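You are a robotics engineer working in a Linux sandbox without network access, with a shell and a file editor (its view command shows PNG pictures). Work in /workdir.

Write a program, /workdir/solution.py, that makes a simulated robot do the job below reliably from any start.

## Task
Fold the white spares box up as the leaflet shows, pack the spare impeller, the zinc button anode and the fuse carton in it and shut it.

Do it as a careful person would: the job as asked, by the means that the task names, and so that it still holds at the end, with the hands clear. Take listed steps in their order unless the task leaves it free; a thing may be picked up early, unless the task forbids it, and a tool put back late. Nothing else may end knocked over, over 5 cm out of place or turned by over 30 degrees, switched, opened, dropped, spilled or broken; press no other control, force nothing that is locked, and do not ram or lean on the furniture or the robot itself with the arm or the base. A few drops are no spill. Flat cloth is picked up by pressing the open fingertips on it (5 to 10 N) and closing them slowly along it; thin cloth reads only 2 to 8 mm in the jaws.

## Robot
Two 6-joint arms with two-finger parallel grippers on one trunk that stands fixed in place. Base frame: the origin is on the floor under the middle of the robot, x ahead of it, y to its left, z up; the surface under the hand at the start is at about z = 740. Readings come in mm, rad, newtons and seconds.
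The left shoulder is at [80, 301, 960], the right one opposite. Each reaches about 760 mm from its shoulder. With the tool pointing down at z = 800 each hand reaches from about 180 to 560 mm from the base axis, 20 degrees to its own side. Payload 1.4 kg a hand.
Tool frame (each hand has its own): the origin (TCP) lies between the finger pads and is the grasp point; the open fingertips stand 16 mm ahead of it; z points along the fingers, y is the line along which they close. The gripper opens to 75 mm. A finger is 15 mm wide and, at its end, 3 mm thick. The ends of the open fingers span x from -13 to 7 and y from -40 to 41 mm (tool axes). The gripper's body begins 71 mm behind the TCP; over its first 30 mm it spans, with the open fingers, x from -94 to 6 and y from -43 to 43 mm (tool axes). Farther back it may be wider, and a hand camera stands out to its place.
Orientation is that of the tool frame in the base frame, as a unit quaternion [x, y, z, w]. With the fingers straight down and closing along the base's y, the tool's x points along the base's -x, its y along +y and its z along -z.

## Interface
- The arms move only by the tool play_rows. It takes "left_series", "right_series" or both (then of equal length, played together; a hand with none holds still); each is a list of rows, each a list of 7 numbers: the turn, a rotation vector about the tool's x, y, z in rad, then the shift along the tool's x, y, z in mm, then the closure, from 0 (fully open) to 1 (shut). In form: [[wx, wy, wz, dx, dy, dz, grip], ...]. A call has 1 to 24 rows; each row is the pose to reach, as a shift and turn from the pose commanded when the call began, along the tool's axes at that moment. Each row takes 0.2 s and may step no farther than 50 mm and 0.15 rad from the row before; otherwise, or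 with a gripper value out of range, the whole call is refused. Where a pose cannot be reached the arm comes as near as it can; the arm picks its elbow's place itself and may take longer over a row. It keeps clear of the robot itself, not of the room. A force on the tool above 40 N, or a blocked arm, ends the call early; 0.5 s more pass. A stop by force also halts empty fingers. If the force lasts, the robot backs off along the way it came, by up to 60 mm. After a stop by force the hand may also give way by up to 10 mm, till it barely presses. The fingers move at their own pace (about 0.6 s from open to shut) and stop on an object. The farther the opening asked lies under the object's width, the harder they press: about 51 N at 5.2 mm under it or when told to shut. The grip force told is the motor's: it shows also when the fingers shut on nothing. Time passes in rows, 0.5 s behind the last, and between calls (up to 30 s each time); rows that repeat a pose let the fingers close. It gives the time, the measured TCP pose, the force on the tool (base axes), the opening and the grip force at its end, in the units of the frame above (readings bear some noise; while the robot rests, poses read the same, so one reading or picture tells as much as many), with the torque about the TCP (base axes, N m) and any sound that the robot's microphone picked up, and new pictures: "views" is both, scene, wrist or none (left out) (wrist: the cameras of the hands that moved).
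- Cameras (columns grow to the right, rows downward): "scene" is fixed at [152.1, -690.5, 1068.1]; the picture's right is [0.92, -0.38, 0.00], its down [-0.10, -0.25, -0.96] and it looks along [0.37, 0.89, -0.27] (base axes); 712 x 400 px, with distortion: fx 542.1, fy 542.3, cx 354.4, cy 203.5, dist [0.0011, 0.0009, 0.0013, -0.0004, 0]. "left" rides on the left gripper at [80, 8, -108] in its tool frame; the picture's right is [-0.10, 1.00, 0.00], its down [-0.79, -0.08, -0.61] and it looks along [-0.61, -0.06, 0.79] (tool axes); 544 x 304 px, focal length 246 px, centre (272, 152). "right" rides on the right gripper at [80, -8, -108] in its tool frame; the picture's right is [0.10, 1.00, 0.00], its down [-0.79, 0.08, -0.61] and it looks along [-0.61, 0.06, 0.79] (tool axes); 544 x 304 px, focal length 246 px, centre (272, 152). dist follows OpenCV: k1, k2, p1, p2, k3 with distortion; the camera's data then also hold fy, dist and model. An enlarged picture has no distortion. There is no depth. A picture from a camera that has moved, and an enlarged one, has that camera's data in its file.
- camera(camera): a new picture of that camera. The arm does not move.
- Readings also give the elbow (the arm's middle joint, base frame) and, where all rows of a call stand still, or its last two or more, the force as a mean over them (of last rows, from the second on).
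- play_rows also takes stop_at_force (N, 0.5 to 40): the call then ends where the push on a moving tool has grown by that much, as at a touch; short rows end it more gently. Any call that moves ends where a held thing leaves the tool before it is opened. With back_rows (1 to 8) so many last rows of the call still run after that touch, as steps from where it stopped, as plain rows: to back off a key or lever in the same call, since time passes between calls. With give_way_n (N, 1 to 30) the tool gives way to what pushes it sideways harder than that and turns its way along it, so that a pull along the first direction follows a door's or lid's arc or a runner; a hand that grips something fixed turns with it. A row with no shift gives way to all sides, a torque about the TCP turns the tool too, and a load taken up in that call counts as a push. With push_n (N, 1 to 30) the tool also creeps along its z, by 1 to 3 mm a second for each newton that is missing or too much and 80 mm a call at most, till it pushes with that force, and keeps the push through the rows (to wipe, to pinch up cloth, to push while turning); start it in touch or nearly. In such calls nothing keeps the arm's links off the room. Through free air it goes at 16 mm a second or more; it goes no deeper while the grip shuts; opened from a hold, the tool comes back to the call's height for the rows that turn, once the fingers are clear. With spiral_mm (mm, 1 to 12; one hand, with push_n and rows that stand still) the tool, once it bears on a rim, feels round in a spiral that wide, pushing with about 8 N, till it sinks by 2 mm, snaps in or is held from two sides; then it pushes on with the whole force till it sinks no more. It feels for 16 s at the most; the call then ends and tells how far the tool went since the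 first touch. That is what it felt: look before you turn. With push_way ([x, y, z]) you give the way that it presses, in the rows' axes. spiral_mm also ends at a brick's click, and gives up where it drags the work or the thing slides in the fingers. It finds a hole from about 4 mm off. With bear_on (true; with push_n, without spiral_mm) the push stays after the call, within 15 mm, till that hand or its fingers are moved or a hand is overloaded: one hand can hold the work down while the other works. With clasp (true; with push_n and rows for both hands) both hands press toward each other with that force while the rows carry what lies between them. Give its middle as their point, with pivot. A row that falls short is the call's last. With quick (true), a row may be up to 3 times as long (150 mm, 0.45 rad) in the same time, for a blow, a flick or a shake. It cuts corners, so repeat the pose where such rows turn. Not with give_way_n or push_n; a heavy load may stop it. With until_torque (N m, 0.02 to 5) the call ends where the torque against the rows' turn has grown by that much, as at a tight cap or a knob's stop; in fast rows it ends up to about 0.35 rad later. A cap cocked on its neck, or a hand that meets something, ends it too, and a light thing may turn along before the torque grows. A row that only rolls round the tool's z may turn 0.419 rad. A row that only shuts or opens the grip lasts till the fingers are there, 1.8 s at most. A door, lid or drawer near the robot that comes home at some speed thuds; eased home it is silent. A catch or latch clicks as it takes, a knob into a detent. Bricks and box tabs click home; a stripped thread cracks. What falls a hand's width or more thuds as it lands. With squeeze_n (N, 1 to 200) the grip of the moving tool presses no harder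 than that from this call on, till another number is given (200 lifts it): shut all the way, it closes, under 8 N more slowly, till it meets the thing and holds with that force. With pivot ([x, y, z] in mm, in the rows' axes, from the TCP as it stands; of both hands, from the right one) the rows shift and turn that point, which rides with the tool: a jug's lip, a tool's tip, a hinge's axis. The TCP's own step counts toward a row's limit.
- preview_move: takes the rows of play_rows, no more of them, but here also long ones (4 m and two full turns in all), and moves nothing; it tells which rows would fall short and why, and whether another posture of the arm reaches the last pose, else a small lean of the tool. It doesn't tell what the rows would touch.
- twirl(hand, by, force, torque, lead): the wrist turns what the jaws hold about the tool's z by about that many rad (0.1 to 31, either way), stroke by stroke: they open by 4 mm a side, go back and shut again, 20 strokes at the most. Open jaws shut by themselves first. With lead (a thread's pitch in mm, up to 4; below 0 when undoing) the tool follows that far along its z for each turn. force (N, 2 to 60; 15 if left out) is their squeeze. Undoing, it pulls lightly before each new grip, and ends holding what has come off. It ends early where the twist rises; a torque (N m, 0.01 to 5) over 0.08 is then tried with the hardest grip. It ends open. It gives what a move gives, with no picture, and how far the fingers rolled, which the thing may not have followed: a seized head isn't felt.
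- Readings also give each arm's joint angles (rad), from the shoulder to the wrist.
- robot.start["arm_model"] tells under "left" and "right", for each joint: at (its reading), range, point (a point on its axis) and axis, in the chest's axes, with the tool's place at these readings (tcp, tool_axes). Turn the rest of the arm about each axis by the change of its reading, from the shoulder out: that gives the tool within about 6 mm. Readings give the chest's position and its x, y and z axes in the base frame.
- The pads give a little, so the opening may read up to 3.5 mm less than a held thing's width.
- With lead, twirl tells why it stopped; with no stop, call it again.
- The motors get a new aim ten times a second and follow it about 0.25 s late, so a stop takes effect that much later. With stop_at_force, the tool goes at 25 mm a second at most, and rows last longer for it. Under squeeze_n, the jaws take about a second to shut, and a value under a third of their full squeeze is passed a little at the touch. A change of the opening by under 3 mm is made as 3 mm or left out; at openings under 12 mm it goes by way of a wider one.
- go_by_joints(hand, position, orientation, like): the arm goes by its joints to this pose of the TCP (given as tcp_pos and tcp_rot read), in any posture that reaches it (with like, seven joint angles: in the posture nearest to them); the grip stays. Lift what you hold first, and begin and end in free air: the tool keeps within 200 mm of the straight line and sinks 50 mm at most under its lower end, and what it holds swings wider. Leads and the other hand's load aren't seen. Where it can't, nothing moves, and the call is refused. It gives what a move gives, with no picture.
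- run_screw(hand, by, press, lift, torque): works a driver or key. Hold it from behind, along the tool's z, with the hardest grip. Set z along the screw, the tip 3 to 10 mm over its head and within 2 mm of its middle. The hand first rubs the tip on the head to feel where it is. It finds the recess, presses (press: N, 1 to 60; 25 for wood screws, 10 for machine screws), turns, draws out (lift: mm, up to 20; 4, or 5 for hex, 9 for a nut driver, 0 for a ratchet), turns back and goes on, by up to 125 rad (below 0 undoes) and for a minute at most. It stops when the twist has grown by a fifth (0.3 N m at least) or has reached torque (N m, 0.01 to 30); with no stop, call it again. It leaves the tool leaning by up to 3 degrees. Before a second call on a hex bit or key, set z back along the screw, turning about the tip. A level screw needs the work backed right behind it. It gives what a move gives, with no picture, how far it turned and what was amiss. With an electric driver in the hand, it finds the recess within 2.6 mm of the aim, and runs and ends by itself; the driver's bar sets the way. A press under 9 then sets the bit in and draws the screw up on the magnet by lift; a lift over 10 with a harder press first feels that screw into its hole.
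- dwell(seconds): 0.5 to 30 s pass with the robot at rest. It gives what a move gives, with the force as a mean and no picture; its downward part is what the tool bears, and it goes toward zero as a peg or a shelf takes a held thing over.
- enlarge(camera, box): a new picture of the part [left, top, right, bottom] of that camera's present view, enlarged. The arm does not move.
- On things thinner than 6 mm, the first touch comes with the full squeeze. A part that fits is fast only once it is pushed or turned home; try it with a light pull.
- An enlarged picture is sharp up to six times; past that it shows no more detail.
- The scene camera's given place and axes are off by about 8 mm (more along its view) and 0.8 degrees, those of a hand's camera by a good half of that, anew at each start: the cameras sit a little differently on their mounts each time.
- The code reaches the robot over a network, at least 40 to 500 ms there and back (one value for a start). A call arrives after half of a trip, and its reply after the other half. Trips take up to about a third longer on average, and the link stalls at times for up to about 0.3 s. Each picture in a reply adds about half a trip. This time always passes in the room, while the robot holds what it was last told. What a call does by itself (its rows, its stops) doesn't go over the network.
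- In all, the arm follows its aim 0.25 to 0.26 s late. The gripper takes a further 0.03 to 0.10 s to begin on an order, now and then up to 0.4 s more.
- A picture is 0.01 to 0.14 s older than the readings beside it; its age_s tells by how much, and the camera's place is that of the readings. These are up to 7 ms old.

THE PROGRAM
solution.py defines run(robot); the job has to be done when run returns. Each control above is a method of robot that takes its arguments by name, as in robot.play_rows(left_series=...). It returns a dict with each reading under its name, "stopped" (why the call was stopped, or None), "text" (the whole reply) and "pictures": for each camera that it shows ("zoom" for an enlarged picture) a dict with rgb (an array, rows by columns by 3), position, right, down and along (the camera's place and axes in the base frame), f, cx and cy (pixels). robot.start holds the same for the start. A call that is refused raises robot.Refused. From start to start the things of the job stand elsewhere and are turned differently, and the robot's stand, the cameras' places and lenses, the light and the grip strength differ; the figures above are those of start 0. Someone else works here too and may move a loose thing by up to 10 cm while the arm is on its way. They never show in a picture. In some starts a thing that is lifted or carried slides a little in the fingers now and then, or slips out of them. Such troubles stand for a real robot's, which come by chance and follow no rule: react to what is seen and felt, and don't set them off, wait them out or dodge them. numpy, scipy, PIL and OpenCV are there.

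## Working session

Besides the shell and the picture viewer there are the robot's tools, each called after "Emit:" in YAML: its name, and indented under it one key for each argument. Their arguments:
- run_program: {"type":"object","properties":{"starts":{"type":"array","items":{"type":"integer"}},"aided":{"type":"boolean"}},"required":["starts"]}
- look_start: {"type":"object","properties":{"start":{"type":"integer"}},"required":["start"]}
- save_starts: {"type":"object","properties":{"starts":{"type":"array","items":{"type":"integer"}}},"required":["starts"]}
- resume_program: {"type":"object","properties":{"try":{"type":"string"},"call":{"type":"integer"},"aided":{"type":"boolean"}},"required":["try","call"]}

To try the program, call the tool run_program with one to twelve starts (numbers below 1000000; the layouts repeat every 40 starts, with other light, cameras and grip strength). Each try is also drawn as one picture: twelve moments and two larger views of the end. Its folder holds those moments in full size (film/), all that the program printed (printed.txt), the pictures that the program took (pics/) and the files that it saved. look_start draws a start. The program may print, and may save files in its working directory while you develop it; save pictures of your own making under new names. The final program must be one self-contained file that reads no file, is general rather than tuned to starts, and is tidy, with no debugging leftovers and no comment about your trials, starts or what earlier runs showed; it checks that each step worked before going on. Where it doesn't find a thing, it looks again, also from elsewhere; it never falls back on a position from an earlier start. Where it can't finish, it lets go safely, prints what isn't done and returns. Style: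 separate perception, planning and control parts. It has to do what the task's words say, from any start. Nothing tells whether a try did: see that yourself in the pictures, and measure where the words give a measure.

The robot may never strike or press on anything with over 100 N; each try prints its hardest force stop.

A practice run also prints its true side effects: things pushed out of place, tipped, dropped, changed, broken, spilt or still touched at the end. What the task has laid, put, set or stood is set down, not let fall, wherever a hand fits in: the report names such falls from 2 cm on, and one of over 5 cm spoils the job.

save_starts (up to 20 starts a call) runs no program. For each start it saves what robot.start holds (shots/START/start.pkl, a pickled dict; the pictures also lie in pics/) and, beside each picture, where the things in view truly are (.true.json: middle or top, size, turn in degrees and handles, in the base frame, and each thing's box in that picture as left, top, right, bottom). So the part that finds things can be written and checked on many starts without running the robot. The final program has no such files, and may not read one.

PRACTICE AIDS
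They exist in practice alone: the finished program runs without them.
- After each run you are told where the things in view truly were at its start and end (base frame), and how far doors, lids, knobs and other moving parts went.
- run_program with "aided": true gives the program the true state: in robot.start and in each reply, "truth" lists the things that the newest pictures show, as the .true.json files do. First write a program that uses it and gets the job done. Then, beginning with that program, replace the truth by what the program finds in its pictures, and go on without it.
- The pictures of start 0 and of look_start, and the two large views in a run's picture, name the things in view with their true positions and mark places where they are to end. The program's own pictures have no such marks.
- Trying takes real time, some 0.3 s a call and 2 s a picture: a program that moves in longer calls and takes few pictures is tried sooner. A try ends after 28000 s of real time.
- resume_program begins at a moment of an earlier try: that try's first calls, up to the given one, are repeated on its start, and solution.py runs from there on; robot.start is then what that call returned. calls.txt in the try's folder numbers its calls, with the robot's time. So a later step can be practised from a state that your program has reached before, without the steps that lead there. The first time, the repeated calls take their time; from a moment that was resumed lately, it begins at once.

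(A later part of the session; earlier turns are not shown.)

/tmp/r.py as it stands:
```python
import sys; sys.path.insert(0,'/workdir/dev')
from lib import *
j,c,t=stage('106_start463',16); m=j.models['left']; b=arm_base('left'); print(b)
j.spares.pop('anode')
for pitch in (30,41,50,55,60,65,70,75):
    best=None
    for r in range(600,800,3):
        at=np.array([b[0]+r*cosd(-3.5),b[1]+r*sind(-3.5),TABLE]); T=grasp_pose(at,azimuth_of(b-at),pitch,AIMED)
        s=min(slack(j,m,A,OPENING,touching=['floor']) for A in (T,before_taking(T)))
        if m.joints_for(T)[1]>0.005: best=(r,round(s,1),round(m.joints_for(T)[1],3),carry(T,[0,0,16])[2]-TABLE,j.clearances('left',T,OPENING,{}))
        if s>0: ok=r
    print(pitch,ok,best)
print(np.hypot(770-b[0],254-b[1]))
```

```bash
cd /workdir && cat src/e_plan.py
```

```text
# =============================================================================
# Planning
# =============================================================================

BEAM = (np.array([-100.0, -440.0, 795.0]), np.array([165.0, 440.0, 860.0]))
SHOULDER = 80.0  # the radius of a ball that holds an arm's first joints
PARK = {hand: np.array([SIDE[hand] * 0.9, 0.0, 1.6, 1.4, 0.0, 0.0]) for hand in HANDS}


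def make_finger():
    points = []
    for z in (16, 12, 8, 3, -3, -10, -17, -24, -32, -40, -48, -58):
        far = np.interp(-z, [-16, 0, 21, 32, 41, 47], [-6, -19, -40, -56, -75, -95])
        thick = np.interp(-z, [-16, 10, 50], [3, 6, 22.5])
        points += [(x, y, z) for x in np.linspace(far, 6.5, int((6.5 - far) / 9) + 2) for y in (0, thick)]
    return np.array(points)


FINGER = make_finger()
PALM_PARTS = [box_surface((-95, -44, -100), (7, 44, -60), 14), box_surface((-76, -32, -190), (-12, 32, -100), 22),
              box_surface((66, -21, -129), (94, 21, -101), 14), box_surface((-12, -8, -135), (66, 8, -115), 16)]
PALM = np.vstack(PALM_PARTS)


def hand_points(width):
    """Points on the fingers and on the rest of the hand, in the tool's axes."""
    finger = FINGER + (0, width / 2, 0)
    return np.vstack([finger, finger * (1, -1, 1)]), PALM


# Balls that fill the arm: (link, distance along it, distance off it on the outside of the bend, radius).
ARM_BALLS = np.array([(0, 87, 0, 50), (0, 140, 0, 45), (0, 200, 0, 45), (0, 263, 0, 60), (1, 60, 20, 40), (1, 105, 26, 36), (1, 150, 26, 36),
                      (1, 200, 16, 42), (1, 254, 0, 51), (2, 35, -6, 41), (2, 75, 7, 38), (2, 72, 40, 36), (2, 72, 66, 37)])


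def arm_balls(hand, T):
    """Centres and radii of the balls that fill the arm behind the hand."""
    q = solve_arm(hand, T)[0]
    joints, link = arm_chain(hand, q)[0], ARM_BALLS[:, 0]
    along = np.diff(joints, axis=0) / np.array([[UPPER_ARM], [FOREARM], [WRIST]])
    off = np.cross(along, (-np.sin(q[0]), np.cos(q[0]), 0))
    return joints[link] + ARM_BALLS[:, 1:2] * along[link] + ARM_BALLS[:, 2:3] * off[link], ARM_BALLS[:, 3]


def robot_hulls(hands, camera):
    """Point sets whose hulls cover what a camera can see of the robot."""
    ball = box_surface((-1, -1, -1), (1, 1, 1), 1)
    ball /= np.linalg.norm(ball, axis=1)[:, None]
    hulls = [box_surface(*BEAM, 40)]
    for hand, (T, width) in hands.items():
        finger = FINGER + (0, width / 2, 0)
        parts = [part * (1, side, 1) for side in (1, -1) for part in (finger[finger[:, 2] >= -10], finger[finger[:, 2] <= -10])]
        parts.append(box_surface((-95, -width / 2 - 27, -80), (4, width / 2 + 27, -52), 14))
        hulls += [carry(T, part) for part in parts + PALM_PARTS[:1 if hand == camera else 4]]
        if hand != camera:
            balls = [arm_base(hand) - 100 * Z + 60 * ball] + [centre + (radius + 8) * ball for centre, radius in zip(*arm_balls(hand, T))]
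            hulls += [np.vstack(pair) for pair in zip(balls, balls[1:])]
    return hulls


def hands_apart(poses, widths):
    """The least distance between the two arms."""
    clouds = []
    for hand in HANDS:
        points = carry(poses[hand], np.vstack(hand_points(widths[hand]))[::3])
        centres, radii = arm_balls(hand, poses[hand])
        clouds.append((np.vstack([points, centres]), np.r_[np.zeros(len(points)), radii]))
    (a, ra), (b, rb) = clouds
    return float((cdist(a, b) - ra[:, None] - rb).min())


MARGIN = {"beam": 24.0, "table": 10.0, "leaflet": 18.0, "spares": 10.0, "arm": 40.0}


def spare_distance(name, place, points):
    points, hull = carry(inverse(place), points), SPARES[name].hull
    if name == "carton":
        return box_distance(points, hull.min(0), hull.max(0))
    return np.maximum(np.linalg.norm(points[:, :2], axis=1) - SPARES[name].radius, points[:, 2] - hull[:, 2].max())


def placed(rot, tool_point, at):
    return pose(rot, at - rot @ np.asarray(tool_point, float))


def backed(T, by):
    return shifted(T, -by * T[:3, 2])


def ends(sign):
    return "+" if sign > 0 else "-"


class Layout:
    """Where the box and the things around it are, and the poses that follow from that."""

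    def __init__(self, place):
        self.angles, self.leaflet, self.table = dict.fromkeys(CREASES, 0.0), None, None
        self.spares, self.load, self.locked = {}, dict.fromkeys(HANDS, np.zeros((0, 3))), ()
        self.otherwise = {}  # the other angles that the creases worked since the last look may have
        self.packed = set()
        self.set_place(place)

    def set_place(self, place):
        """u points away from the robot across the box, v from the lid to the front wall."""
        self.spares.update({name: place @ inverse(self.place) @ self.spares[name] for name in self.packed})
        self.place, self.far = place, int(np.sign(place[0, 0]))
        self.u, self.v = self.far * place[:3, 0], -place[:3, 1]
        self.front_hand, self.lid_hand = HANDS if self.v[1] > 0 else HANDS[::-1]

    def spot(self, u, v, z):
        return self.place[:3, 3] + u * self.u + v * self.v + z * Z

    def tilt(self, camera, lean_u=0.0, lean_v=0.0):
        """A tool pointing down with its camera to that side, its top then leant along u and v."""
        return turn(np.cross(Z, self.v), lean_v) @ turn(np.cross(Z, self.u), lean_u) @ axes(-Z, camera)

    def panel(self, name, **changes):
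        return panel_poses(self.place, {**self.angles, **changes})[name]

    def flat(self):
        """The poses of the panels that lie on the table."""
        return {name: P for name, P in panel_poses(self.place, self.angles).items() if P[2, 2] > 0.998 and P[2, 3] < TABLE + 20}

    def loose(self):
        """The creases that have been bent and are not locked."""
        return [name for name in CREASES if abs(self.angles[name]) > 3 and name not in self.locked]

    def panels(self):
        """Each panel's pose, and how far from there it may truly be."""
        hulls, sway = box_hulls(self.place, self.angles), np.zeros(len(PANELS))
        for name, doubt in {**dict.fromkeys(self.loose(), 2), **dict.fromkeys(self.otherwise, 7)}.items():
            bent = box_hulls(self.place, {**self.angles, name: self.angles[name] + doubt})
            sway = np.hypot(sway, [np.linalg.norm(a - b, axis=1).max() for a, b in zip(hulls, bent)])
        return {name: (P, far) for (name, P), far in zip(panel_poses(self.place, self.angles).items(), sway)}

    def clearances(self, hand, T, width, panels, other=None):
        """How far an arm keeps from each obstacle, beyond the margin that it needs."""
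        points = carry(T, np.vstack([*hand_points(width), self.load[hand]]))
        centres, radii = arm_balls(hand, T)
        shoulder = np.r_[np.linalg.norm(points - arm_base(hand), axis=1) - SHOULDER, np.full(len(radii), np.inf)]
        points, radii = np.vstack([points, centres]), np.r_[np.zeros(len(points)), radii]
        found = {"beam": np.minimum(box_distance(points, *BEAM), shoulder), "table": points[:, 2] - TABLE}
        if self.leaflet is not None:
            found["leaflet"] = leaflet_distance(self.leaflet, points)
        if self.spares:
            found["spares"] = np.min([spare_distance(name, place, points) for name, place in self.spares.items()], 0)
        found.update({name: panel_distance(name, P, points) - sway for name, (P, sway) in panels.items()})
        out = {name: float((d - radii).min()) - MARGIN.get(name, 10.0) for name, d in found.items()}
        if other is not None:
            out["arm"] = hands_apart({hand: T, opposite(hand): other[0]}, {hand: width, opposite(hand): other[1]}) - MARGIN["arm"]
        return out

    def route(self, model, start, goal, width, other):
        """Joint angles to pass through from start to goal, as clear of everything as the two ends allow."""
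        panels = self.panels()
        tools = [model.tool(q) for q in (start, goal)]
        at_ends = [self.clearances(model.hand, T, width, panels, other) for T in tools]
        known = {}

        def leg(a, b):
            key = a.tobytes() + b.tobytes()
            if key not in known:
                worst = 0.0
                for q in np.linspace(a, b, 3 + int(np.abs(b - a).max() / 0.07))[1:]:
                    T = model.tool(q)
                    away = [0.15 * gap(T, end)[0] for end in tools]
                    for name, c in self.clearances(model.hand, T, width, panels, other).items():
                        worst = min(worst, c - min(0.0, *(e[name] + d - 2 for e, d in zip(at_ends, away))))
                known[key] = worst
            return known[key]

        def stops(T):
            poses = [backed(T, 50), shifted(T, 60 * Z), shifted(backed(T, 40), 60 * Z), shifted(T, 120 * Z)]
            return [[]] + [[q] for q, room in map(model.joints_for, poses) if room > 0]

        def cost(way):
            return sum(np.abs(b - a).max() + 0.2 for a, b in zip(way, way[1:]))

        chance = np.random.default_rng(0)
        middles = [np.clip((start + goal) / 2 + chance.normal([0, -0.25, -0.1, 0, 0, 0], 0.3), JOINT_LOW + 0.05, JOINT_HIGH - 0.05)
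                   for _ in range(12)]
        ways = [[start, *a, *m, *b, goal] for a in stops(tools[0]) for b in stops(tools[1])
                for m in [[]] + [[q] for q in middles + [PARK[model.hand]]]]
        best, best_score = None, -np.inf
        for way in sorted(ways, key=cost):
            score = 0.0
            for a, b in zip(way, way[1:]):
                score = min(score, leg(a, b)) if score > best_score else score
            if score > best_score:
                best, best_score = way, score
            if best_score >= 0:
                break
        return best[1:]

    def level_way(self, model, start, goal, width, other):
        """Poses at the height of the start and straight toward the goal, as far as they have room."""
        panels, end = self.panels(), shifted(goal, (start[2, 3] - goal[2, 3]) * Z)

        def has_room(T):
            return model.joints_for(T)[1] > 0.02 and min(self.clearances(model.hand, T, width, panels, other).values()) > 8

        poses = (blend(start, end, s) for s in np.linspace(0, 1, 2 + int(gap(start, end)[0] / 29))[1:])
        return list(itertools.takewhile(has_room, poses))

    def blank_views(self, model, seed):
        """Joint angles, varied in every joint, from which the hand's camera looks at the flat blank."""
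        chance, other = np.random.default_rng(seed), opposite(model.hand)
        parked = forward(other, PARK[other]), OPENING
        for _ in range(6000):
            at = carry(self.place, chance.uniform((-90, -170, 70), (70, 270, 160)))
            azimuth = azimuth_of(at - arm_base(model.hand))
            pitch, lean, roll = chance.uniform((-50, -35, -100), (20, 35, 100))
            T = pose(turn(Z, azimuth) @ turn(Y, pitch) @ turn(X, lean) @ turn(Z, roll) @ DOWN, at)
            camera = T @ model.mount
            if camera[2, 2] > -0.6 or camera[2, 3] < TABLE + 150:
                continue
            x, y, _ = carry(inverse(self.place), camera[:3, 3] + camera[:3, 2] * (TABLE - camera[2, 3]) / camera[2, 2])
            q, room = model.joints_for(T)
            if abs(x) < 90 and -110 < y < 240 and room > 0.12:
                if min(self.clearances(model.hand, T, OPENING, {}, parked).values()) > 35:
                    yield q

    def viewpoint(self, model, target, panels, other, distance, pitch, azimuth, lean, aside=0.0, past_beam=12.0):
        """Joint angles at which the hand's camera has the target in view, if the arm has room there."""
        rot = turn(Z, azimuth_of(arm_base(model.hand) - target) + azimuth) @ turn(Y, pitch) @ turn(X, lean) @ axes(-Z, X)
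        T = placed(rot, carry(model.mount, distance * unit((aside, -0.15, 1))), target)
        q, room = model.joints_for(T)
        off_trunk = T[0, 3] > 110 or abs(T[1, 3]) > 330
        if room > 0.05 and off_trunk and box_distance(np.linspace((T @ model.mount)[:3, 3], target, 30), *BEAM).min() > past_beam:
            room = self.clearances(model.hand, T, OPENING, panels, other)
            if min(room.values()) > 8 and room["arm"] > 18:
                return q
        return None

    def plain_view(self, model, target, distance, other):
        """The steepest and plainest viewpoint, or None."""
        options = sorted(itertools.product((-40, -25, -10, 5, 20), (0, 30, -30, 60, -60, 90, -90), (0, 18, -18)),
                         key=lambda o: abs(o[0] + 28) + 0.4 * abs(o[1]) + abs(o[2]))
        panels = self.panels()
        views = (self.viewpoint(model, target, panels, other, distance, *option, past_beam=past) for past in (35, 12) for option in options)
        return next((q for q in views if q is not None), None)

    def open_table(self):
        """Points all over the part of the table where a spare could be picked up."""
        points = np.array([(x, y, TABLE) for x in range(-100, 741, 50) for y in range(-900, 901, 50) if np.hypot(x - 60, abs(y) - 300) < 690])
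        off_card = np.min([panel_distance(name, P, points) for name, P in panel_poses(self.place, self.angles).items()], 0) > 10
        return points[off_card & (self.table.inset(points) > -10) & (leaflet_distance(self.leaflet, points) > 15)]

    def open_card(self):
        """Points all over the flat card."""
        points = carry(self.place, [(x, y, CARD) for x in (-90, -45, 0, 45, 90) for y in range(-160, 281, 40)])
        return points[np.min([panel_distance(name, P, points) for name, P in self.flat().items()], 0) < 3]

    def blind(self, picture):
        """The pixels where the table cannot show, the box and the spares aside."""
        return picture.hidden | picture.covered([leaflet_hull(self.leaflet)], 3) | (1 - picture.covered([self.table.hull], 0))

    def behind_spares(self, picture):
        return picture.covered([carry(at, SPARES[name].hull) for name, at in self.spares.items()], 8)

    def box_view(self, model, hands, subject, pictures):
        """Joint angles from which the hand's camera would add most to what these pictures tell of the box."""
        hand, hulls = model.hand, dict(zip(PANELS, box_hulls(self.place, self.angles)))
        doubt = Doubt(BoxShape(self.place, self.angles), subject, self.loose(), pictures)
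        middle, chance, views = hulls["floor"].mean(0) + 15 * Z, np.random.default_rng(len(pictures)), []
        aim, panels = np.vstack([hulls[name] for name in subject or PANELS]).mean(0) - middle, self.panels()
        for k in range(3000):
            q = self.viewpoint(model, middle + chance.uniform(0, 0.7) * aim, panels, hands[opposite(hand)],
                               *chance.uniform((200, -45, -110, -30, -0.4), (290 + k / 30, 20, 110, 30, 0.4)))
            if q is not None and all(p.camera != hand or np.abs(p.joints - q).max() > 0.4 for p in pictures):
                views.append(q)
            if len(views) == 45:
                break

        def rating(q):
            picture = copy.copy(model.lens)
            picture.pose = model.tool(q) @ model.camera_mount()
            picture.hidden = picture.covered(robot_hulls({**hands, hand: (model.tool(q), OPENING)}, hand), 4)
            picture.blind = self.blind(picture) | self.behind_spares(picture)
            return np.square(doubt.left(picture)).sum()

        return min(views, key=rating, default=None)
```

```bash
cd /workdir && grep -n "" runs/111_start495/log.txt | tail -80 | cut -c1-260; cat dev/r.py; cat dev/slip.py
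```

```text
264:  spares 835 l
265:  spares 837 l
266:  spares 840 l
267:  spares 842 l
268:  spares 845 l
269:  spares 849 r
270:  spares 853 l
271:  spares 855 l
272:  spares 858 l
273:  spares 860 l
274:  spares 862 r
275:  spares 864 r
276:  spares 867 l
277:  spares 869 r
278:  spares 872 l
279:  spares 874 l
280:  spares 876 r
281:  spares 878 l
282:  spares 880 l
283:  spares 882 l
284:  spares 884 r
285:  spares 886 l
286:  spares 888 r
287:  spares 890 l
288:  spares 892 r carton(348,-368,78.0) err[ 1.9 -1.4]
289:  spares 894 r
290:  spares 896 r
291:  spares 898 l
292:  spares 902 l
293:  spares 906 r
294:  spares 908 r
295:  spares 910 r
296:  spares 912 r
297:  spares 914 r
298:  spares 916 r carton(349,-370,78.0) err[ 3.4 -2.9]
299:  spares 919 r
300:  spares 921 r carton(348,-370,76.5) err[ 2.9 -3.4]
301:  spares 923 r
302:  spares 925 r
303:  spares 928 l
304:  spares 930 r
305:  spares 933 r
306:  spares 935 l
307:  spares 937 r
308:  spares 941 r
309:  spares 943 r
310:  spares 945 r
311:  spares 947 r
312:  spares 949 r carton(349,-368,79.5) err[ 3.4 -0.9]
313:  spares 951 r
314:  spares 953 r
315:  spares 955 r
316:  spares 957 r
317:  spares 959 r carton(349,-370,77.2) err[ 3.4 -2.9]
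318:  spares 961 r
319:  spares 963 r
320:  spares 965 r
321:  spares 967 r
322:  spares 969 r
323:  spares 971 r
324:  spares 973 r
325:  spares 975 r
326:  PRINT FAILED pack the anode 975 Trouble('the anode is not to be found')
327:FAILED pack the anode ey=(name,bool(j.locked))
328:                         ~~~^^^^^^^^^^^^^
329:  File "solution.py", line 3045, in <lambda>
330:    old=getattr(cls,name); setattr(cls,name,lambda self,*a,**k:f(old,self,*a,**k)); return f
331:                                                               ~^^^^^^^^^^^^^^^^^
332:  File "solution.py", line 3091, in _grasp
333:    tr=old(j,name,plan); log('  grasp',name,j.arms.robot.calls,tr and (tr.hand,pl(tr.take),round(np.degrees(np.arccos(-tr.take[2,2]))),'->',pl(tr.put),round(j.arms.width(tr.hand),1))); return tr
334:  File "solution.py", line 2776, in grasp
335:    transfer, camera = self.line_up(name, plan)
336:                       ~~~~~~~~~~~~^^^^^^^^^^^^
337:  File "solution.py", line 2752, in line_up
338:    self.find_spare(name)
339:    ~~~~~~~~~~~~~~~^^^^^^
340:  File "solution.py", line 2497, in find_spare
341:    raise Trouble(f"the {name} is not to be found")
342:sol.Trouble: the anode is not to be found
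343:
TRIES=6
RESUME=[('106_start463',16)]
def MID(j):
    j.spares['anode']=on_table(770,254,0)
UNTIL=17
TRIES=6
_DONE=set(); _RNG=[]
@wrap_method(Job,'grasp')
def _arm_fuse(old,j,name,plan):
    if not _RNG: _RNG.append(np.random.default_rng(int(abs(j.leaflet[0,3])*1000)))
    j.arms.fuse=None; tr=old(j,name,plan); key=(name,bool(j.locked))
    if tr and _RNG[0].random()<(0.15 if key in _DONE else 1.0): j.arms.fuse=_RNG[0].uniform(0,300)*(1.5 if j.locked else 1)
    _DONE.add(key); j.arms.box=(j.place,j.u,j.v); return tr
@wrap_method(Arms,'send')
def _slip(old,a,orders,o):
    c=a.carried
    if c and c.hand in orders and a.__dict__.get('fuse') is not None:
        rows=orders[c.hand]; prev=a.goal(c.hand)
        for i,row in enumerate(rows):
            T=a.model[c.hand].tool(row[0]); a.fuse-=gap(prev,T)[0]; prev=T
            if a.fuse<0:
                a.fuse=None; g=closure(a.width(c.hand)+7); i=min(max(i-1,0),21)
                old(a,{c.hand:rows[:i]+[(*r[:2],g,*r[3:]) for r in (rows[i:]+rows[-1:]*3)[:3]]},o)
                a.move({c.hand:[Aim(a.goal(c.hand),grip=SHUT)]*4})
                P,u,v=a.box; d=(T-P)[:3,3]
                for h in HANDS: a.take_up(h)
                raise Hitch(f'INJECTED {c.name} at {T[:2,3]} uvz {np.array([d@u,d@v,d[2]])}')
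    return old(a,orders,o)
```

```bash
cd /workdir && cat dev/h.py; cat dev/lib.py; sed -n 1,118p src/e_planc.py
```

```text
# ---------------- development harness ----------------
import pickle, os, sys, time, types, traceback, gzip
np.set_printoptions(precision=1, suppress=True, linewidth=220)
MID = None; TRIES = 2; RESUME = None; UNTIL = None; TRUST = False
_LOG = open('log.txt', 'w')
def log(*a): print(*a, file=_LOG, flush=True)
_m = types.ModuleType('sol'); sys.modules['sol'] = _m
def _export():
    for k, v in list(globals().items()):
        if isinstance(v, type) and not v.__module__.startswith(('scipy', 'numpy')): v.__module__ = 'sol'; setattr(_m, k, v)
CENTRES={'':('floor',(0,0)),'right back ear':('back ear+',(123,102.6)),'left back ear':('back ear-',(-123,102.6)),'right lid wing':('wing+',(112.3,204.6)),'left lid wing':('wing-',(-112.3,204.6)),'back wall':('back',(0,103.2)),'right side':('side+',(123.1,0)),'left side':('side-',(-123.1,0)),'lid':('lid',(0,201.3)),'inner wall':('inner',(0,-162.5)),'wall top':('top',(0,-133.1)),'front wall':('front',(0,-103.2)),'lid flap':('flap',(0,294.7)),'right front ear':('front ear+',(123,-102.5)),'left front ear':('front ear-',(-123,-102.5))}
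ITEMS={'spare impeller':'impeller','zinc button anode':'anode','fuse carton':'carton'}
def short(k): return k.replace(' ear','E').replace('front','f').replace('back','b').replace('side','s').replace('wing','w').replace('inner','in')
def _felt(self, hand):
    """The force that the fingertip exerts, from how far the soft joints have given way."""
    give = self.told[hand] - self.trim[hand] - self.joints(hand)
    spring = tip_jacobian(hand, self.joints(hand)).T / STIFFNESS[:, None]
    return np.linalg.lstsq(spring / DRAG[:, None], give / DRAG, rcond=None)[0]

Arms.felt=_felt
class Truth:
    def __init__(s): s.B=None; s.ang=dict.fromkeys(CREASES,0.0); s.W=np.eye(4); s.items={}; s.fresh=set(); s.tilt=0
    def update(s,L):
        T={t['name'].replace('white spares box','').strip():t for t in L}
        for k,n in ITEMS.items():
            if k in T: s.items[n]=(T[k]['centre'],T[k].get('yaw',0),T[k].get('tilt',0))
        if '' in T:
            s.tilt=T[''].get('tilt',0)
            s.B=on_table(*T['']['centre'][:2],T['']['yaw'])
        fresh={CENTRES[k][0] for k,t in T.items() if 'now' in t and k in CENTRES}
        for k,t in T.items():
            if 'now' in t and k in CENTRES: s.ang[CENTRES[k][0]]=t['now']
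        s.fresh|=fresh
        seen=[(CENTRES[k],t['centre']) for k,t in T.items() if k in CENTRES]
        if len(seen)>2 and s.B is not None:
            free=[n for n in('back','lid','side+','side-','front','top') if n not in fresh]
            x0=np.r_[s.B[:2,3],yaw_of(s.B),[s.ang[n] for n in free]]
            def f(x):
                P=panel_poses(on_table(*x[:3]),{**s.ang,**dict(zip(free,x[3:]))})
                return np.r_[np.concatenate([carry(P[n],[*c,1.5])-q for (n,c),q in seen]),0.05*(x-x0)]
            s.B=on_table(*least_squares(f,x0).x[:3])
class Counted:
    def __init__(s,robot,calls=0): s.inner=robot; s.calls=calls; s.start=robot.start; s.Refused=robot.Refused; s.truth=Truth()
    def __getattr__(s,n):
        f=getattr(s.inner,n)
        def g(**k):
            s.calls+=1; r=f(**k)
            if n=='camera' and r.get('truth'): s.truth.update(r['truth'])
            for l in r.get('text','').split('\n'):
                if l and not re.match(r' *(clock|left_|right_|chest|left joints|right joints|stops so far)',l) and n not in('camera','enlarge'): log('   TEXT',s.calls,l.replace('hand out of reach, approached as far as the arm can','OOR').replace('the arm would meet','meets').replace('(the readings are from after the stop); the commanded pose is now the measured one','')[:170])
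            return r
        return g
def pl(T): return f"({T[0,3]:.0f},{T[1,3]:.0f},{yaw_of(T):.1f})"
def angs(a,keys=None): return ' '.join(f"{short(k)}={v:.0f}" for k,v in a.items() if (abs(v)>2.5 if keys is None else k in keys))
def wrap_method(cls,name):
    def deco(f):
        old=getattr(cls,name); setattr(cls,name,lambda self,*a,**k:f(old,self,*a,**k)); return f
    return deco
LOOKS=[]
_locate_box=locate_box
def locate_box(pictures,place,angles,before,loose):
    st=_locate_box(pictures,place,angles,before,loose); LOOKS.append((list(pictures),place,dict(angles),dict(before),st)); return st
@wrap_method(Job,'set_down')
def _sd(old,j,T,place):
    if LOOKS and len(LOOKS[-1][0])==1: f=LOOKS[-1][4]; log('  glance',j.arms.robot.calls,f"mis {f.misfit():.2f}",np.array(gap(f.shape.place,j.place)))
    old(j,T,place)
def slim(p):
    q=copy.copy(p); q.classes=None; return q
@wrap_method(Worker,'look')
def _look(old,j,hands,subject=(),doubt=1.0):
    r=j.arms.robot; t=r.truth; t.fresh=set(); LOOKS.clear(); t0=time.process_time()
    try: old(j,hands,subject,doubt)
    finally:
        if LOOKS:
            pics,place,angles,bef,fit=LOOKS[-1]; st=fit.shape; s=f"  look {r.calls} {hands[0][0]}{len(pics)} {pl(st.place)} mis {fit.misfit():.2f} d{Doubt(st,subject,j.loose(),pics).left().max():.1f} {angs(st.angles,subject)} [{time.process_time()-t0:.0f}s]"
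            if t.B is not None:
                D=inverse(t.W@t.B)@st.place; s+=f" err({D[0,3]:.1f},{D[1,3]:.1f},{yaw_of(D):.1f}) "+' '.join(f"{short(k)}:{st.angles[k]:.0f}/{t.ang[k]:.0f}" for k in CREASES if k in t.fresh and(abs(st.angles[k]-t.ang[k])>3.5 or k in subject))+(f' tilt{t.tilt}' if t.tilt else '')
            log(s)
            with gzip.open(f'look{r.calls:04d}.pkl.gz','wb',compresslevel=1) as f: pickle.dump(dict(pics=[slim(p) for p in pics],pal=j.palettes,place=place,angles=angles,before=bef,state=(st.place,st.angles),B=None if t.B is None else t.W@t.B,ang=dict(t.ang),fresh=set(t.fresh)),f)
    if TRUST and t.B is not None: j.set_place(t.W@t.B); j.angles.update({k:t.ang[k] for k in t.fresh})
@wrap_method(Worker,'see_spares')
def _see(old,j,p,*x):
    f=old(j,p,*x); t=j.arms.robot.truth
    with gzip.open(f'spare{j.arms.robot.calls:04d}.pkl.gz','wb',compresslevel=1) as g: pickle.dump(dict(pic=slim(p),pal=j.palettes,place=j.place,angles=dict(j.angles),packed=set(j.packed),found=f,spares=dict(j.spares),true={n:(carry(t.W,v[0]),v[1],v[2]) for n,v in t.items.items()}),g)
    log('  spares',j.arms.robot.calls,p.camera[0],*[f"{n}{pl(j.spares[n])}"+(f" err{(j.spares[n][:3,3]-carry(t.W,t.items[n][0]))[:2]}" if n in t.items else '') for n in f]); return f
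@wrap_method(Worker,'perform')
def _perform(old,j,script):
    c=j.arms.robot.calls
    try: old(j,script)
    finally: log('  script',getattr(script,'name',''),f"{c}-{j.arms.robot.calls}",f"w{j.arms.width(script.hand):.1f}")
_sinit=Script.__init__
def _named(self,*a,**k): _sinit(self,*a,**k); self.name=sys._getframe(1).f_code.co_name
Script.__init__=_named
_print=print
def print(*a,**k):
    _print(*a,**k)
    if not k: _print('  PRINT',*a,file=_LOG,flush=True)
@wrap_method(Arms,'ease')
def _ease(old,a,h):
    f=np.array(a.reply[h+'_wrist_force']); old(a,h); log('   hold reads',f,'->',np.array(a.reply[h+'_wrist_force']),'push',a.push[h])
@wrap_method(Job,'grasp')
def _grasp(old,j,name,plan):
    tr=old(j,name,plan); log('  grasp',name,j.arms.robot.calls,tr and (tr.hand,pl(tr.take),round(np.degrees(np.arccos(-tr.take[2,2]))),'->',pl(tr.put),round(j.arms.width(tr.hand),1))); return tr
@wrap_method(Job,'calibrate')
def _cal(old,j,hand,count):
    c=j.arms.robot.calls; p=old(j,hand,count); t=j.arms.robot.truth
    if t.B is not None: t.W=j.place@inverse(t.B)
    log('  calibrate',hand,f"{c}-{j.arms.robot.calls}",pl(j.place),'true',t.B is not None and pl(t.B),'misfit',round(j.calibration.solve(1),2),'tips',j.calibration.fingertips.get(hand) is not None); return p
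SENT=[]; PEEK=[]; SPLIT=[0]
def peek(a,tag=''):
    r=a.robot; t=r.truth; t.fresh=set()
    for c in PEEK[0]: r.camera(camera=c)
    log('    peek',r.calls,tag,pl(t.W@t.B),' '.join(f"{short(k)}={t.ang[k]:.1f}" for k in PEEK[1] if k in t.fresh),f'tilt{t.tilt}' if t.tilt else '',*[f"{h[0]}:d{(a.at(h)-a.goal(h))[:3,3].round().astype(int)} r{np.degrees(spin_of((inverse(a.goal(h))@a.at(h))[:3,:3])).round().astype(int)} f{a.felt(h).round().astype(int)} w{a.width(h):.1f} g{a.reply[h+'_gripper_force']:.0f}" for h in PEEK[2]])
@wrap_method(Arms,'move')
def _move(old,a,ways,*x,**k):
    if PEEK and SPLIT[0] and len(ways)==1:
        (h,w),=ways.items()
        for i in range(0,len(w),SPLIT[0]): old(a,{h:w[i:i+SPLIT[0]]},*x,**k); peek(a)
        return
    old(a,ways,*x,**k)
    if PEEK: peek(a)
@wrap_method(Arms,'send')
def _send(old,a,orders,o):
    try: return old(a,orders,o)
    finally: SENT.append((a.robot.calls,{h:(a.at(h),a.goal(h),a.felt(h),a.width(h),a.push[h],np.array(a.reply[h+'_wrist_force'])) for h in HANDS},list(orders)))
def checkpoint(j,k):
    r=j.arms.robot; reply=j.arms.reply; j.arms.robot=None; j.arms.reply={k:v for k,v in reply.items() if k not in('pictures','truth')}
    try:
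        with gzip.open(f'stage{k:02d}.pkl.gz','wb',compresslevel=1) as f: pickle.dump((j,r.calls,r.truth),f)
    finally: j.arms.robot=r; j.arms.reply=reply
def run(robot):
    _export(); first=0
    if RESUME:
        opts=[(f,pickle.load(gzip.open(f))) for f in ['/workdir/runs/%s/stage%02d.pkl.gz'%x for x in RESUME]]
        name,(job,calls,truth)=min(opts,key=lambda o:abs(o[1][0].arms.reply['clock']-robot.start['clock'])+100*np.abs(np.array(o[1][0].arms.reply['left_joint angles'])-robot.start['left_joint angles']).sum())
        log('resumed',name); job.__dict__.setdefault('packed',set()); job.__dict__.setdefault('glimpses',{})
        pass; job.arms.robot=Counted(robot,calls); job.arms.robot.truth=truth; job.arms.reply=robot.start; job.__dict__.setdefault('locked',()); job.arms.__dict__.setdefault('carried',None); first=int(name.split('stage')[1][:2])+1
        for pal in job.palettes.values():
            if not hasattr(pal,'patch'): pal.patch=job.place[:3,3]+[(x,y,0) for x in range(-60,451,12) for y in range(-400,401,12)]
        if isinstance(job.site,tuple): job.site=job.site[0]
        if MID:
            for h in HANDS: job.arms.take_up(h); job.arms.grip[h]=closure(job.arms.width(h)); job.arms.anchor(h)
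            job.held,job.busy,job.seen=None,set(),False; MID(job)
        keep=job.angles; job.angles=dict.fromkeys(CREASES,0.0); job.sites=plan_sites(job,job.models); job.angles=keep
        log('  sites',' | '.join(f"{n} {pl(s.place)}={s.score:.0f}" for n,s in job.sites.items()))
    else: job=Job(Arms(Counted(robot)))
    r=job.arms.robot; what='start'
    try:
        for k,(what,action) in enumerate(job.stages()):
            if k<first: continue
            if UNTIL is not None and k>UNTIL: break
            log(f"STAGE {k} {what} call {r.calls} clock {job.arms.reply['clock']:.0f} {time.strftime('%H:%M:%S')}"); job.persist(action,TRIES)
            if k==0: log('  leaflet',pl(job.leaflet),'table',yaw_of(job.table.place),job.table.low,job.table.high,' | '.join(f"{n} {pl(s.place)}={s.score:.0f}" for n,s in job.sites.items()))
            checkpoint(job,k); log('  saved',k,r.calls)
        else: print('ALL DONE',r.calls); log('ALL DONE',angs(job.angles),'TRUE',angs(r.truth.ang))
        if UNTIL is None: job.withdraw()
    except Exception as e:
        print('FAILED',what,r.calls,repr(e)[:200]); log('FAILED',what,traceback.format_exc()[-900:])
    pickle.dump(SENT,open('sent.pkl','wb'))
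@wrap_method(Job,'feel_table')
def _feel(old,j,h,T):
    r=old(j,h,T); log('   felt table',j.arms.robot.calls,(j.arms.at(h)-T)[:3,3],j.arms.felt(h)); return r
import sys,pickle,json,glob,os,numpy as np,cv2
_G={'__name__':'sol'}; exec(compile(''.join(open(f).read() for f in sorted(glob.glob('/workdir/src/[a-z]_*.py'))),'src','exec'),_G); globals().update({k:v for k,v in _G.items() if not k.startswith('__')})
np.set_printoptions(precision=2,suppress=True,linewidth=200)
def start(s): return pickle.load(open(f'/workdir/shots/{s}/start.pkl','rb'))
def things(s):
    T={}
    for f in glob.glob(f'/workdir/shots/{s}/pics/*.true.json'):
        for t in json.load(open(f))['things']: T[t['name'].replace('white spares box','').strip()]=t
    return T
def loadpic(f):
    c=json.load(open(f.replace('.png','.json'))); c['rgb']=cv2.imread(f)[:,:,::-1]; return Picture(c,os.path.basename(f)[4:-4])
import types as _t,gzip
_m=_t.ModuleType('sol'); _m.__dict__.update(_G); sys.modules['sol']=_m
class Truth: pass
_m.Truth=Truth
for _k,_v in list(_G.items()):
    if isinstance(_v,type) and not _v.__module__.startswith(('scipy','numpy')): _v.__module__='sol'
def stage(run,k): return pickle.load(gzip.open(f'/workdir/runs/{run}/stage{k:02d}.pkl.gz'))
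def rec(f): return pickle.load(gzip.open(f))
def fixpal(pals,place):
    for pal in pals.values():
        if not hasattr(pal,'patch'):
            patch = place[:3, 3] + [(x, y, 0) for x in range(-450, 451, 12) for y in range(-450, 451, 12) if np.hypot(x, y) < 450]
            pal.patch = patch[(patch - place[:3, 3]) @ unit(place[:3, 3] * SIDEWAYS) > -60]
_rec=rec
def rec(f):
    R=_rec(f); fixpal(R['pal'],R['place']); return R


# ----- The order of the steps, and where the box has to lie for them ----------

# holder: the arguments of hold_floor, or None for a grip on the front wall; plan(box, earlier tries) gives a script.
Step = collections.namedtuple("Step", "what site holder plan ranges")


def procedure(box):
    """The leaflet's steps; each is done when the creases' angles are within these ranges."""
    front, lid, signs = box.front_hand, box.lid_hand, (box.far, -box.far)
    steps = [Step("raise the sides", "tray", (lid, 35, 35, 22), lambda box, again, s=s: raise_side(box, s, 4 + again),
                  {"side" + ends(s): (35, 120), "front ear" + ends(s): (-40, BENT_EAR)}) for s in signs]
    steps += [Step("raise the sides", "tray", (lid, 55, 41, 22), lambda box, again, s=s: press_side(box, s),
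                   {"side" + ends(s): (81, 120)}) for s in signs]
    steps += [Step(f"fold the {end} ears in", "tray", (holder, 115, 35, 18),
                   lambda box, again, end=end, s=s: fold_ear(box, end, s, 34 + 8 * again), {f"{end} ear{ends(s)}": (70, 120)})
              for end, holder in (("front", lid), ("back", front)) for s in signs]
    steps += [Step("raise the front wall", "tray", (lid, 58, 41, 22), lambda box, again: raise_front(box, 4 + again / 2), {"front": (25, 120)}),
              Step("lock the inner wall", "tray", (lid, 58, 41, 22), lambda box, again: roll_over(box), {"top": (80, 100), "inner": (80, 100)}),
              Step("raise the back wall and the lid", "lid", None, lambda box, again: raise_lid(box), {"back": (24, 100)})]
    steps += [Step("fold the wings", "wing" + ends(s), None, lambda box, again, s=s: fold_wing(box, s), {"wing" + ends(s): (80, 120)})
              for s in signs[::-1]]
    return steps + [Step("fold the flap", "flap", None, lambda box, again: fold_flap(box), {"flap": (55, 120)})]


def holding(box, holder):
    return hold_front(box) if holder is None else hold_floor(box, *holder)


def pose_room(box, model, T, width):
    """The room (mm) that a working pose leaves to the arm's limits, the robot's beam and the leaflet."""
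    room = box.clearances(model.hand, T, width, {})
    return min(4 * (np.degrees(model.joints_for(T)[1]) - 1.5), room["beam"], room["leaflet"])


class Site:
    """Rates the places of the box for a group of scripts, by the room (mm) that the tightest pose leaves."""

    AMPLE = 24.0

    def __init__(self, box, models):
        self.box, self.models, self.poses, self.body = box, models, [], np.zeros((0, 3))
        self.first_angles = None

    def add(self, rehearsal, script):
        self.first_angles, back = self.first_angles or dict(rehearsal.angles), inverse(rehearsal.place)
        for hand, T, width in script.poses():
            if not self.poses or np.max(gap(back @ T, self.poses[-1][1])) > 8:
                self.poses.append((hand, back @ T, width))
        self.body = np.vstack([self.body, *box_hulls(np.eye(4), rehearsal.angles)])

    def rate(self, place, to_beat=-np.inf):
        box = self.box
        floor = carry(place, [(*corner, 0) for corner in PANELS["floor"][3]])
        worst = min(self.AMPLE, 0.5 * (box.table.inset(floor).min() + 45), leaflet_distance(box.leaflet, carry(place, self.body)).min())
        for k, (hand, T, width) in enumerate(self.poses):
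            if worst <= to_beat:
                self.poses.insert(0, self.poses.pop(max(k - 1, 0)))
                break
            worst = min(worst, pose_room(box, self.models[hand], place @ T, width))
        return worst

    def choose(self, near):
        """Settle on the best place; of equally good ones, on the nearest to this one."""
        side, square = np.sign(near[0, 0]), 90 - 90 * np.sign(near[0, 0])
        grid = [on_table(x, -side * y, square + yaw) for x in range(330, 471, 14) for y in range(-80, 181, 20) for yaw in range(-24, 25, 6)]
        self.place, self.score = near, -np.inf

        def consider(places):
            for place in places:
                score = self.rate(place, self.score + 0.3)
                if score > self.score + 0.3:
                    self.place, self.score = place, score

        consider(sorted(grid, key=lambda place: np.dot(gap(place, near), (1, 3))))
        for step in (8, 4, 4, 2):
            consider([on_table(*(np.r_[self.place[:2, 3], yaw_of(self.place)] + step * np.array(move) * (1, 1, 0.4)))
                      for move in itertools.product((0, -1, 1), repeat=3)])
        return self.place

    def will_do(self, place, earlier_tries):
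        return self.rate(place) > min(self.score - 3, 6) - 1.5 * earlier_tries

    def allows(self, script):
        """Whether a script has room enough where the box lies now."""
        return all(pose_room(self.box, self.models[hand], T, width) > min(self.score - 8, 2) for hand, T, width in script.poses())

    def footprint(self, place):
        """The points near the table that the box, if it lies there, and the hands take up."""
        points = np.vstack([self.body, *(carry(T, np.vstack(hand_points(width))[::5]) for _, T, width in self.poses)])
        return carry(place, points[points[:, 2] < 40])


def plan_sites(box, models):
    """Rehearse the whole job and find a place for each group of steps."""
    rehearsal = copy.copy(box)
    rehearsal.angles, sites = dict(box.angles), collections.defaultdict(lambda: Site(box, models))

    def rehearse(site, script):
        sites[site].add(rehearsal, script)
        rehearsal.angles.update(script.result)

    for step in procedure(box):
        rehearse(step.site, holding(rehearsal, step.holder))
        rehearse(step.site, step.plan(rehearsal, 0))
        if "inner" in step.ranges:
            rehearse(step.site, press_wall_top(rehearsal))
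    for plan in (stop_in_front, crease_lid, straddle_lid, leave_stop, tuck_flap, onto_lid):
        rehearse("shut", plan(rehearsal))
    place = box.place
    for site in sites.values():
        place = site.choose(place)
    return dict(sites)


def pitched(azimuth, pitch):
    """A tool pointing down, with its camera toward the azimuth and its top leant that way."""
```

```bash
cd /workdir && awk '/STAGE 17/{f=1} f' runs/111_start495/log.txt | grep -v "^  spares [0-9]* [lr]$" | head -70 | cut -c1-230
```

```text
STAGE 17 pack the anode call 457 clock 1438 23:44:30
  spares 459 l anode(507,380,0.0) err[2.  1.7]
  spares 463 l anode(501,380,0.0) err[-4.   1.7]
   felt table 465 [-2.6  0.6 -0.3] [ 3.3  0.5 -6.9]
  grasp anode 467 ('left', '(497,379,-169.9)', 41, '->', '(438,-144,83.2)', 46.5)
  PRINT A try failed, as INJECTED anode at [628.9 126.2] uvz [ 197.7 -271.6  243.1]
  look 476 l1 (400,-122,-6.7) mis 0.97 d0.8  [2s] err(-1.0,-0.7,0.1) 
  spares 480 l anode(488,128,0.0) err[ 4.2 -3.3]
  spares 482 l anode(490,122,0.0) err[ 6.7 -9.8]
  grasp anode 482 None
  script hold_front 482-487 w8.5
   hold reads [-0.4 -0.1  9. ] -> [-0.4 -0.1  9. ] push [ 0.  0. -8.]
  look 492 l1 (448,-188,-1.4) mis 1.28 d0.8  [5s] err(-0.9,-1.1,0.0) lid:15/12
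  spares 495 l anode(490,128,0.0) err[ 6.7 -3.3]
  spares 500 l anode(495,133,0.0) err[11.2  1.2]
   felt table 502 [-2.7  1.3  0.3] [ 0.8 -0.3 -5.4]
  grasp anode 504 ('left', '(489,133,-176.7)', 20, '->', '(478,140,-175.9)', 47.2)
  glance 510 mis 1.28 [0. 0.]
  script hold_front 512-518 w8.5
   hold reads [ 0.5 -0.5  7.5] -> [ 0.5 -0.5  7.5] push [ 0.  0. -8.]
  look 522 l1 (400,-121,-6.3) mis 1.03 d0.9  [4s] err(-1.5,-1.9,-0.2) lid:16/12
  spares 525 l anode(478,136,0.0) err[ 4.1 -2.8]
  grasp anode 525 None
  script hold_front 525-531 w8.5
   hold reads [-0.6 -0.2  8.4] -> [-0.6 -0.2  8.4] push [ 0.  0. -8.]
  look 536 l1 (448,-188,-0.6) mis 1.35 d0.9  [5s] err(-0.6,-1.7,-0.1) 
  spares 539 l anode(480,138,0.0) err[ 6.1 -1.3]
  spares 544 l anode(484,140,0.0) err[10.1  1.2]
   felt table 546 [-0.4 -0.1  0.3] [ 0.9 -0.2 -5.7]
  grasp anode 548 ('left', '(478,140,-176.2)', 20, '->', '(478,140,-175.9)', 47.2)
  glance 553 mis 1.35 [0. 0.]
  script hold_front 555-561 w8.5
   hold reads [ 1.  -1.5  8.5] -> [ 1.  -1.5  8.5] push [ 0.  0. -8.]
  look 565 l1 (400,-122,-6.7) mis 1.03 d0.8  [4s] err(-1.9,-2.0,-0.3) in:90/94
  spares 569 l anode(474,138,0.0) err[ 3.6 -2.8]
  grasp anode 569 None
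  spares 571 l anode(475,136,0.0) err[ 4.1 -5.3]
  spares 577 l anode(474,136,0.0) err[ 3.1 -5.3]
   felt table 584 [-1.9  0.2  0.6] [-0.3 -0.4 -2.5]
  grasp anode 586 ('left', '(475,144,83.3)', 50, '->', '(481,145,84.1)', 46.8)
  glance 591 mis 1.03 [0. 0.]
  PRINT A try failed, as no hand can take the anode into the box
  look 599 l1 (400,-121,-6.5) mis 0.99 d0.8  [3s] err(-1.5,-1.7,-0.0) top:90/86
  spares 601 l anode(480,138,0.0) err[ 3.6 -2.8]
  grasp anode 601 None
  script hold_front 601-607 w8.8
   hold reads [-1.2 -1.3  8.3] -> [-1.2 -1.3  8.3] push [ 0.  0. -8.]
  look 612 l1 (449,-193,-1.3) mis 0.83 d0.8  [3s] err(-1.3,-3.9,-0.1) top:90/86 in:90/94
  spares 615 l anode(484,139,0.0) err[ 7.6 -1.8]
  spares 620 l anode(486,144,0.0) err[9.6 2.7]
   felt table 622 [-0.2  1.1  0.5] [ 1.1 -0.4 -6.1]
  grasp anode 624 ('left', '(480,143,-175.8)', 20, '->', '(478,140,-175.9)', 47.2)
  glance 630 mis 0.83 [0. 0.]
  script hold_front 632-638 w8.5
   hold reads [-0.6 -1.   7.4] -> [-0.6 -1.   7.4] push [ 0.  0. -8.]
  look 642 l1 (400,-122,-6.1) mis 1.01 d0.9  [3s] err(-1.5,-0.9,0.1) top:90/86 in:90/95
  spares 645 l anode(478,136,0.0) err[ 4.1 -3.3]
  grasp anode 645 None
  script hold_front 645-651 w8.5
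   hold reads [-0.3 -1.   8.5] -> [-0.3 -1.   8.5] push [ 0.  0. -8.]
  look 656 l1 (448,-188,-1.6) mis 1.31 d1.0  [4s] err(-0.9,-0.5,0.0) top:90/86 in:90/95
  spares 659 l anode(482,138,0.0) err[ 7.6 -2.3]
  spares 664 l anode(484,142,0.0) err[10.1  1.7]
   felt table 666 [-1.1  0.9  0.1] [ 1.2 -0.3 -6.2]
  grasp anode 668 ('left', '(478,141,-176.1)', 20, '->', '(478,140,-175.9)', 47.2)
  glance 674 mis 1.31 [0. 0.]
  script hold_front 676-682 w8.5
   hold reads [-0.3 -0.1  7.4] -> [-0.3 -0.1  7.4] push [ 0.  0. -8.]
  look 686 l1 (400,-122,-6.0) mis 0.90 d0.8  [3s] err(-1.3,-2.5,0.0) top:90/85 in:90/95 lid:15/11
  spares 689 l anode(475,138,0.0) err[ 4.1 -2.8]
```

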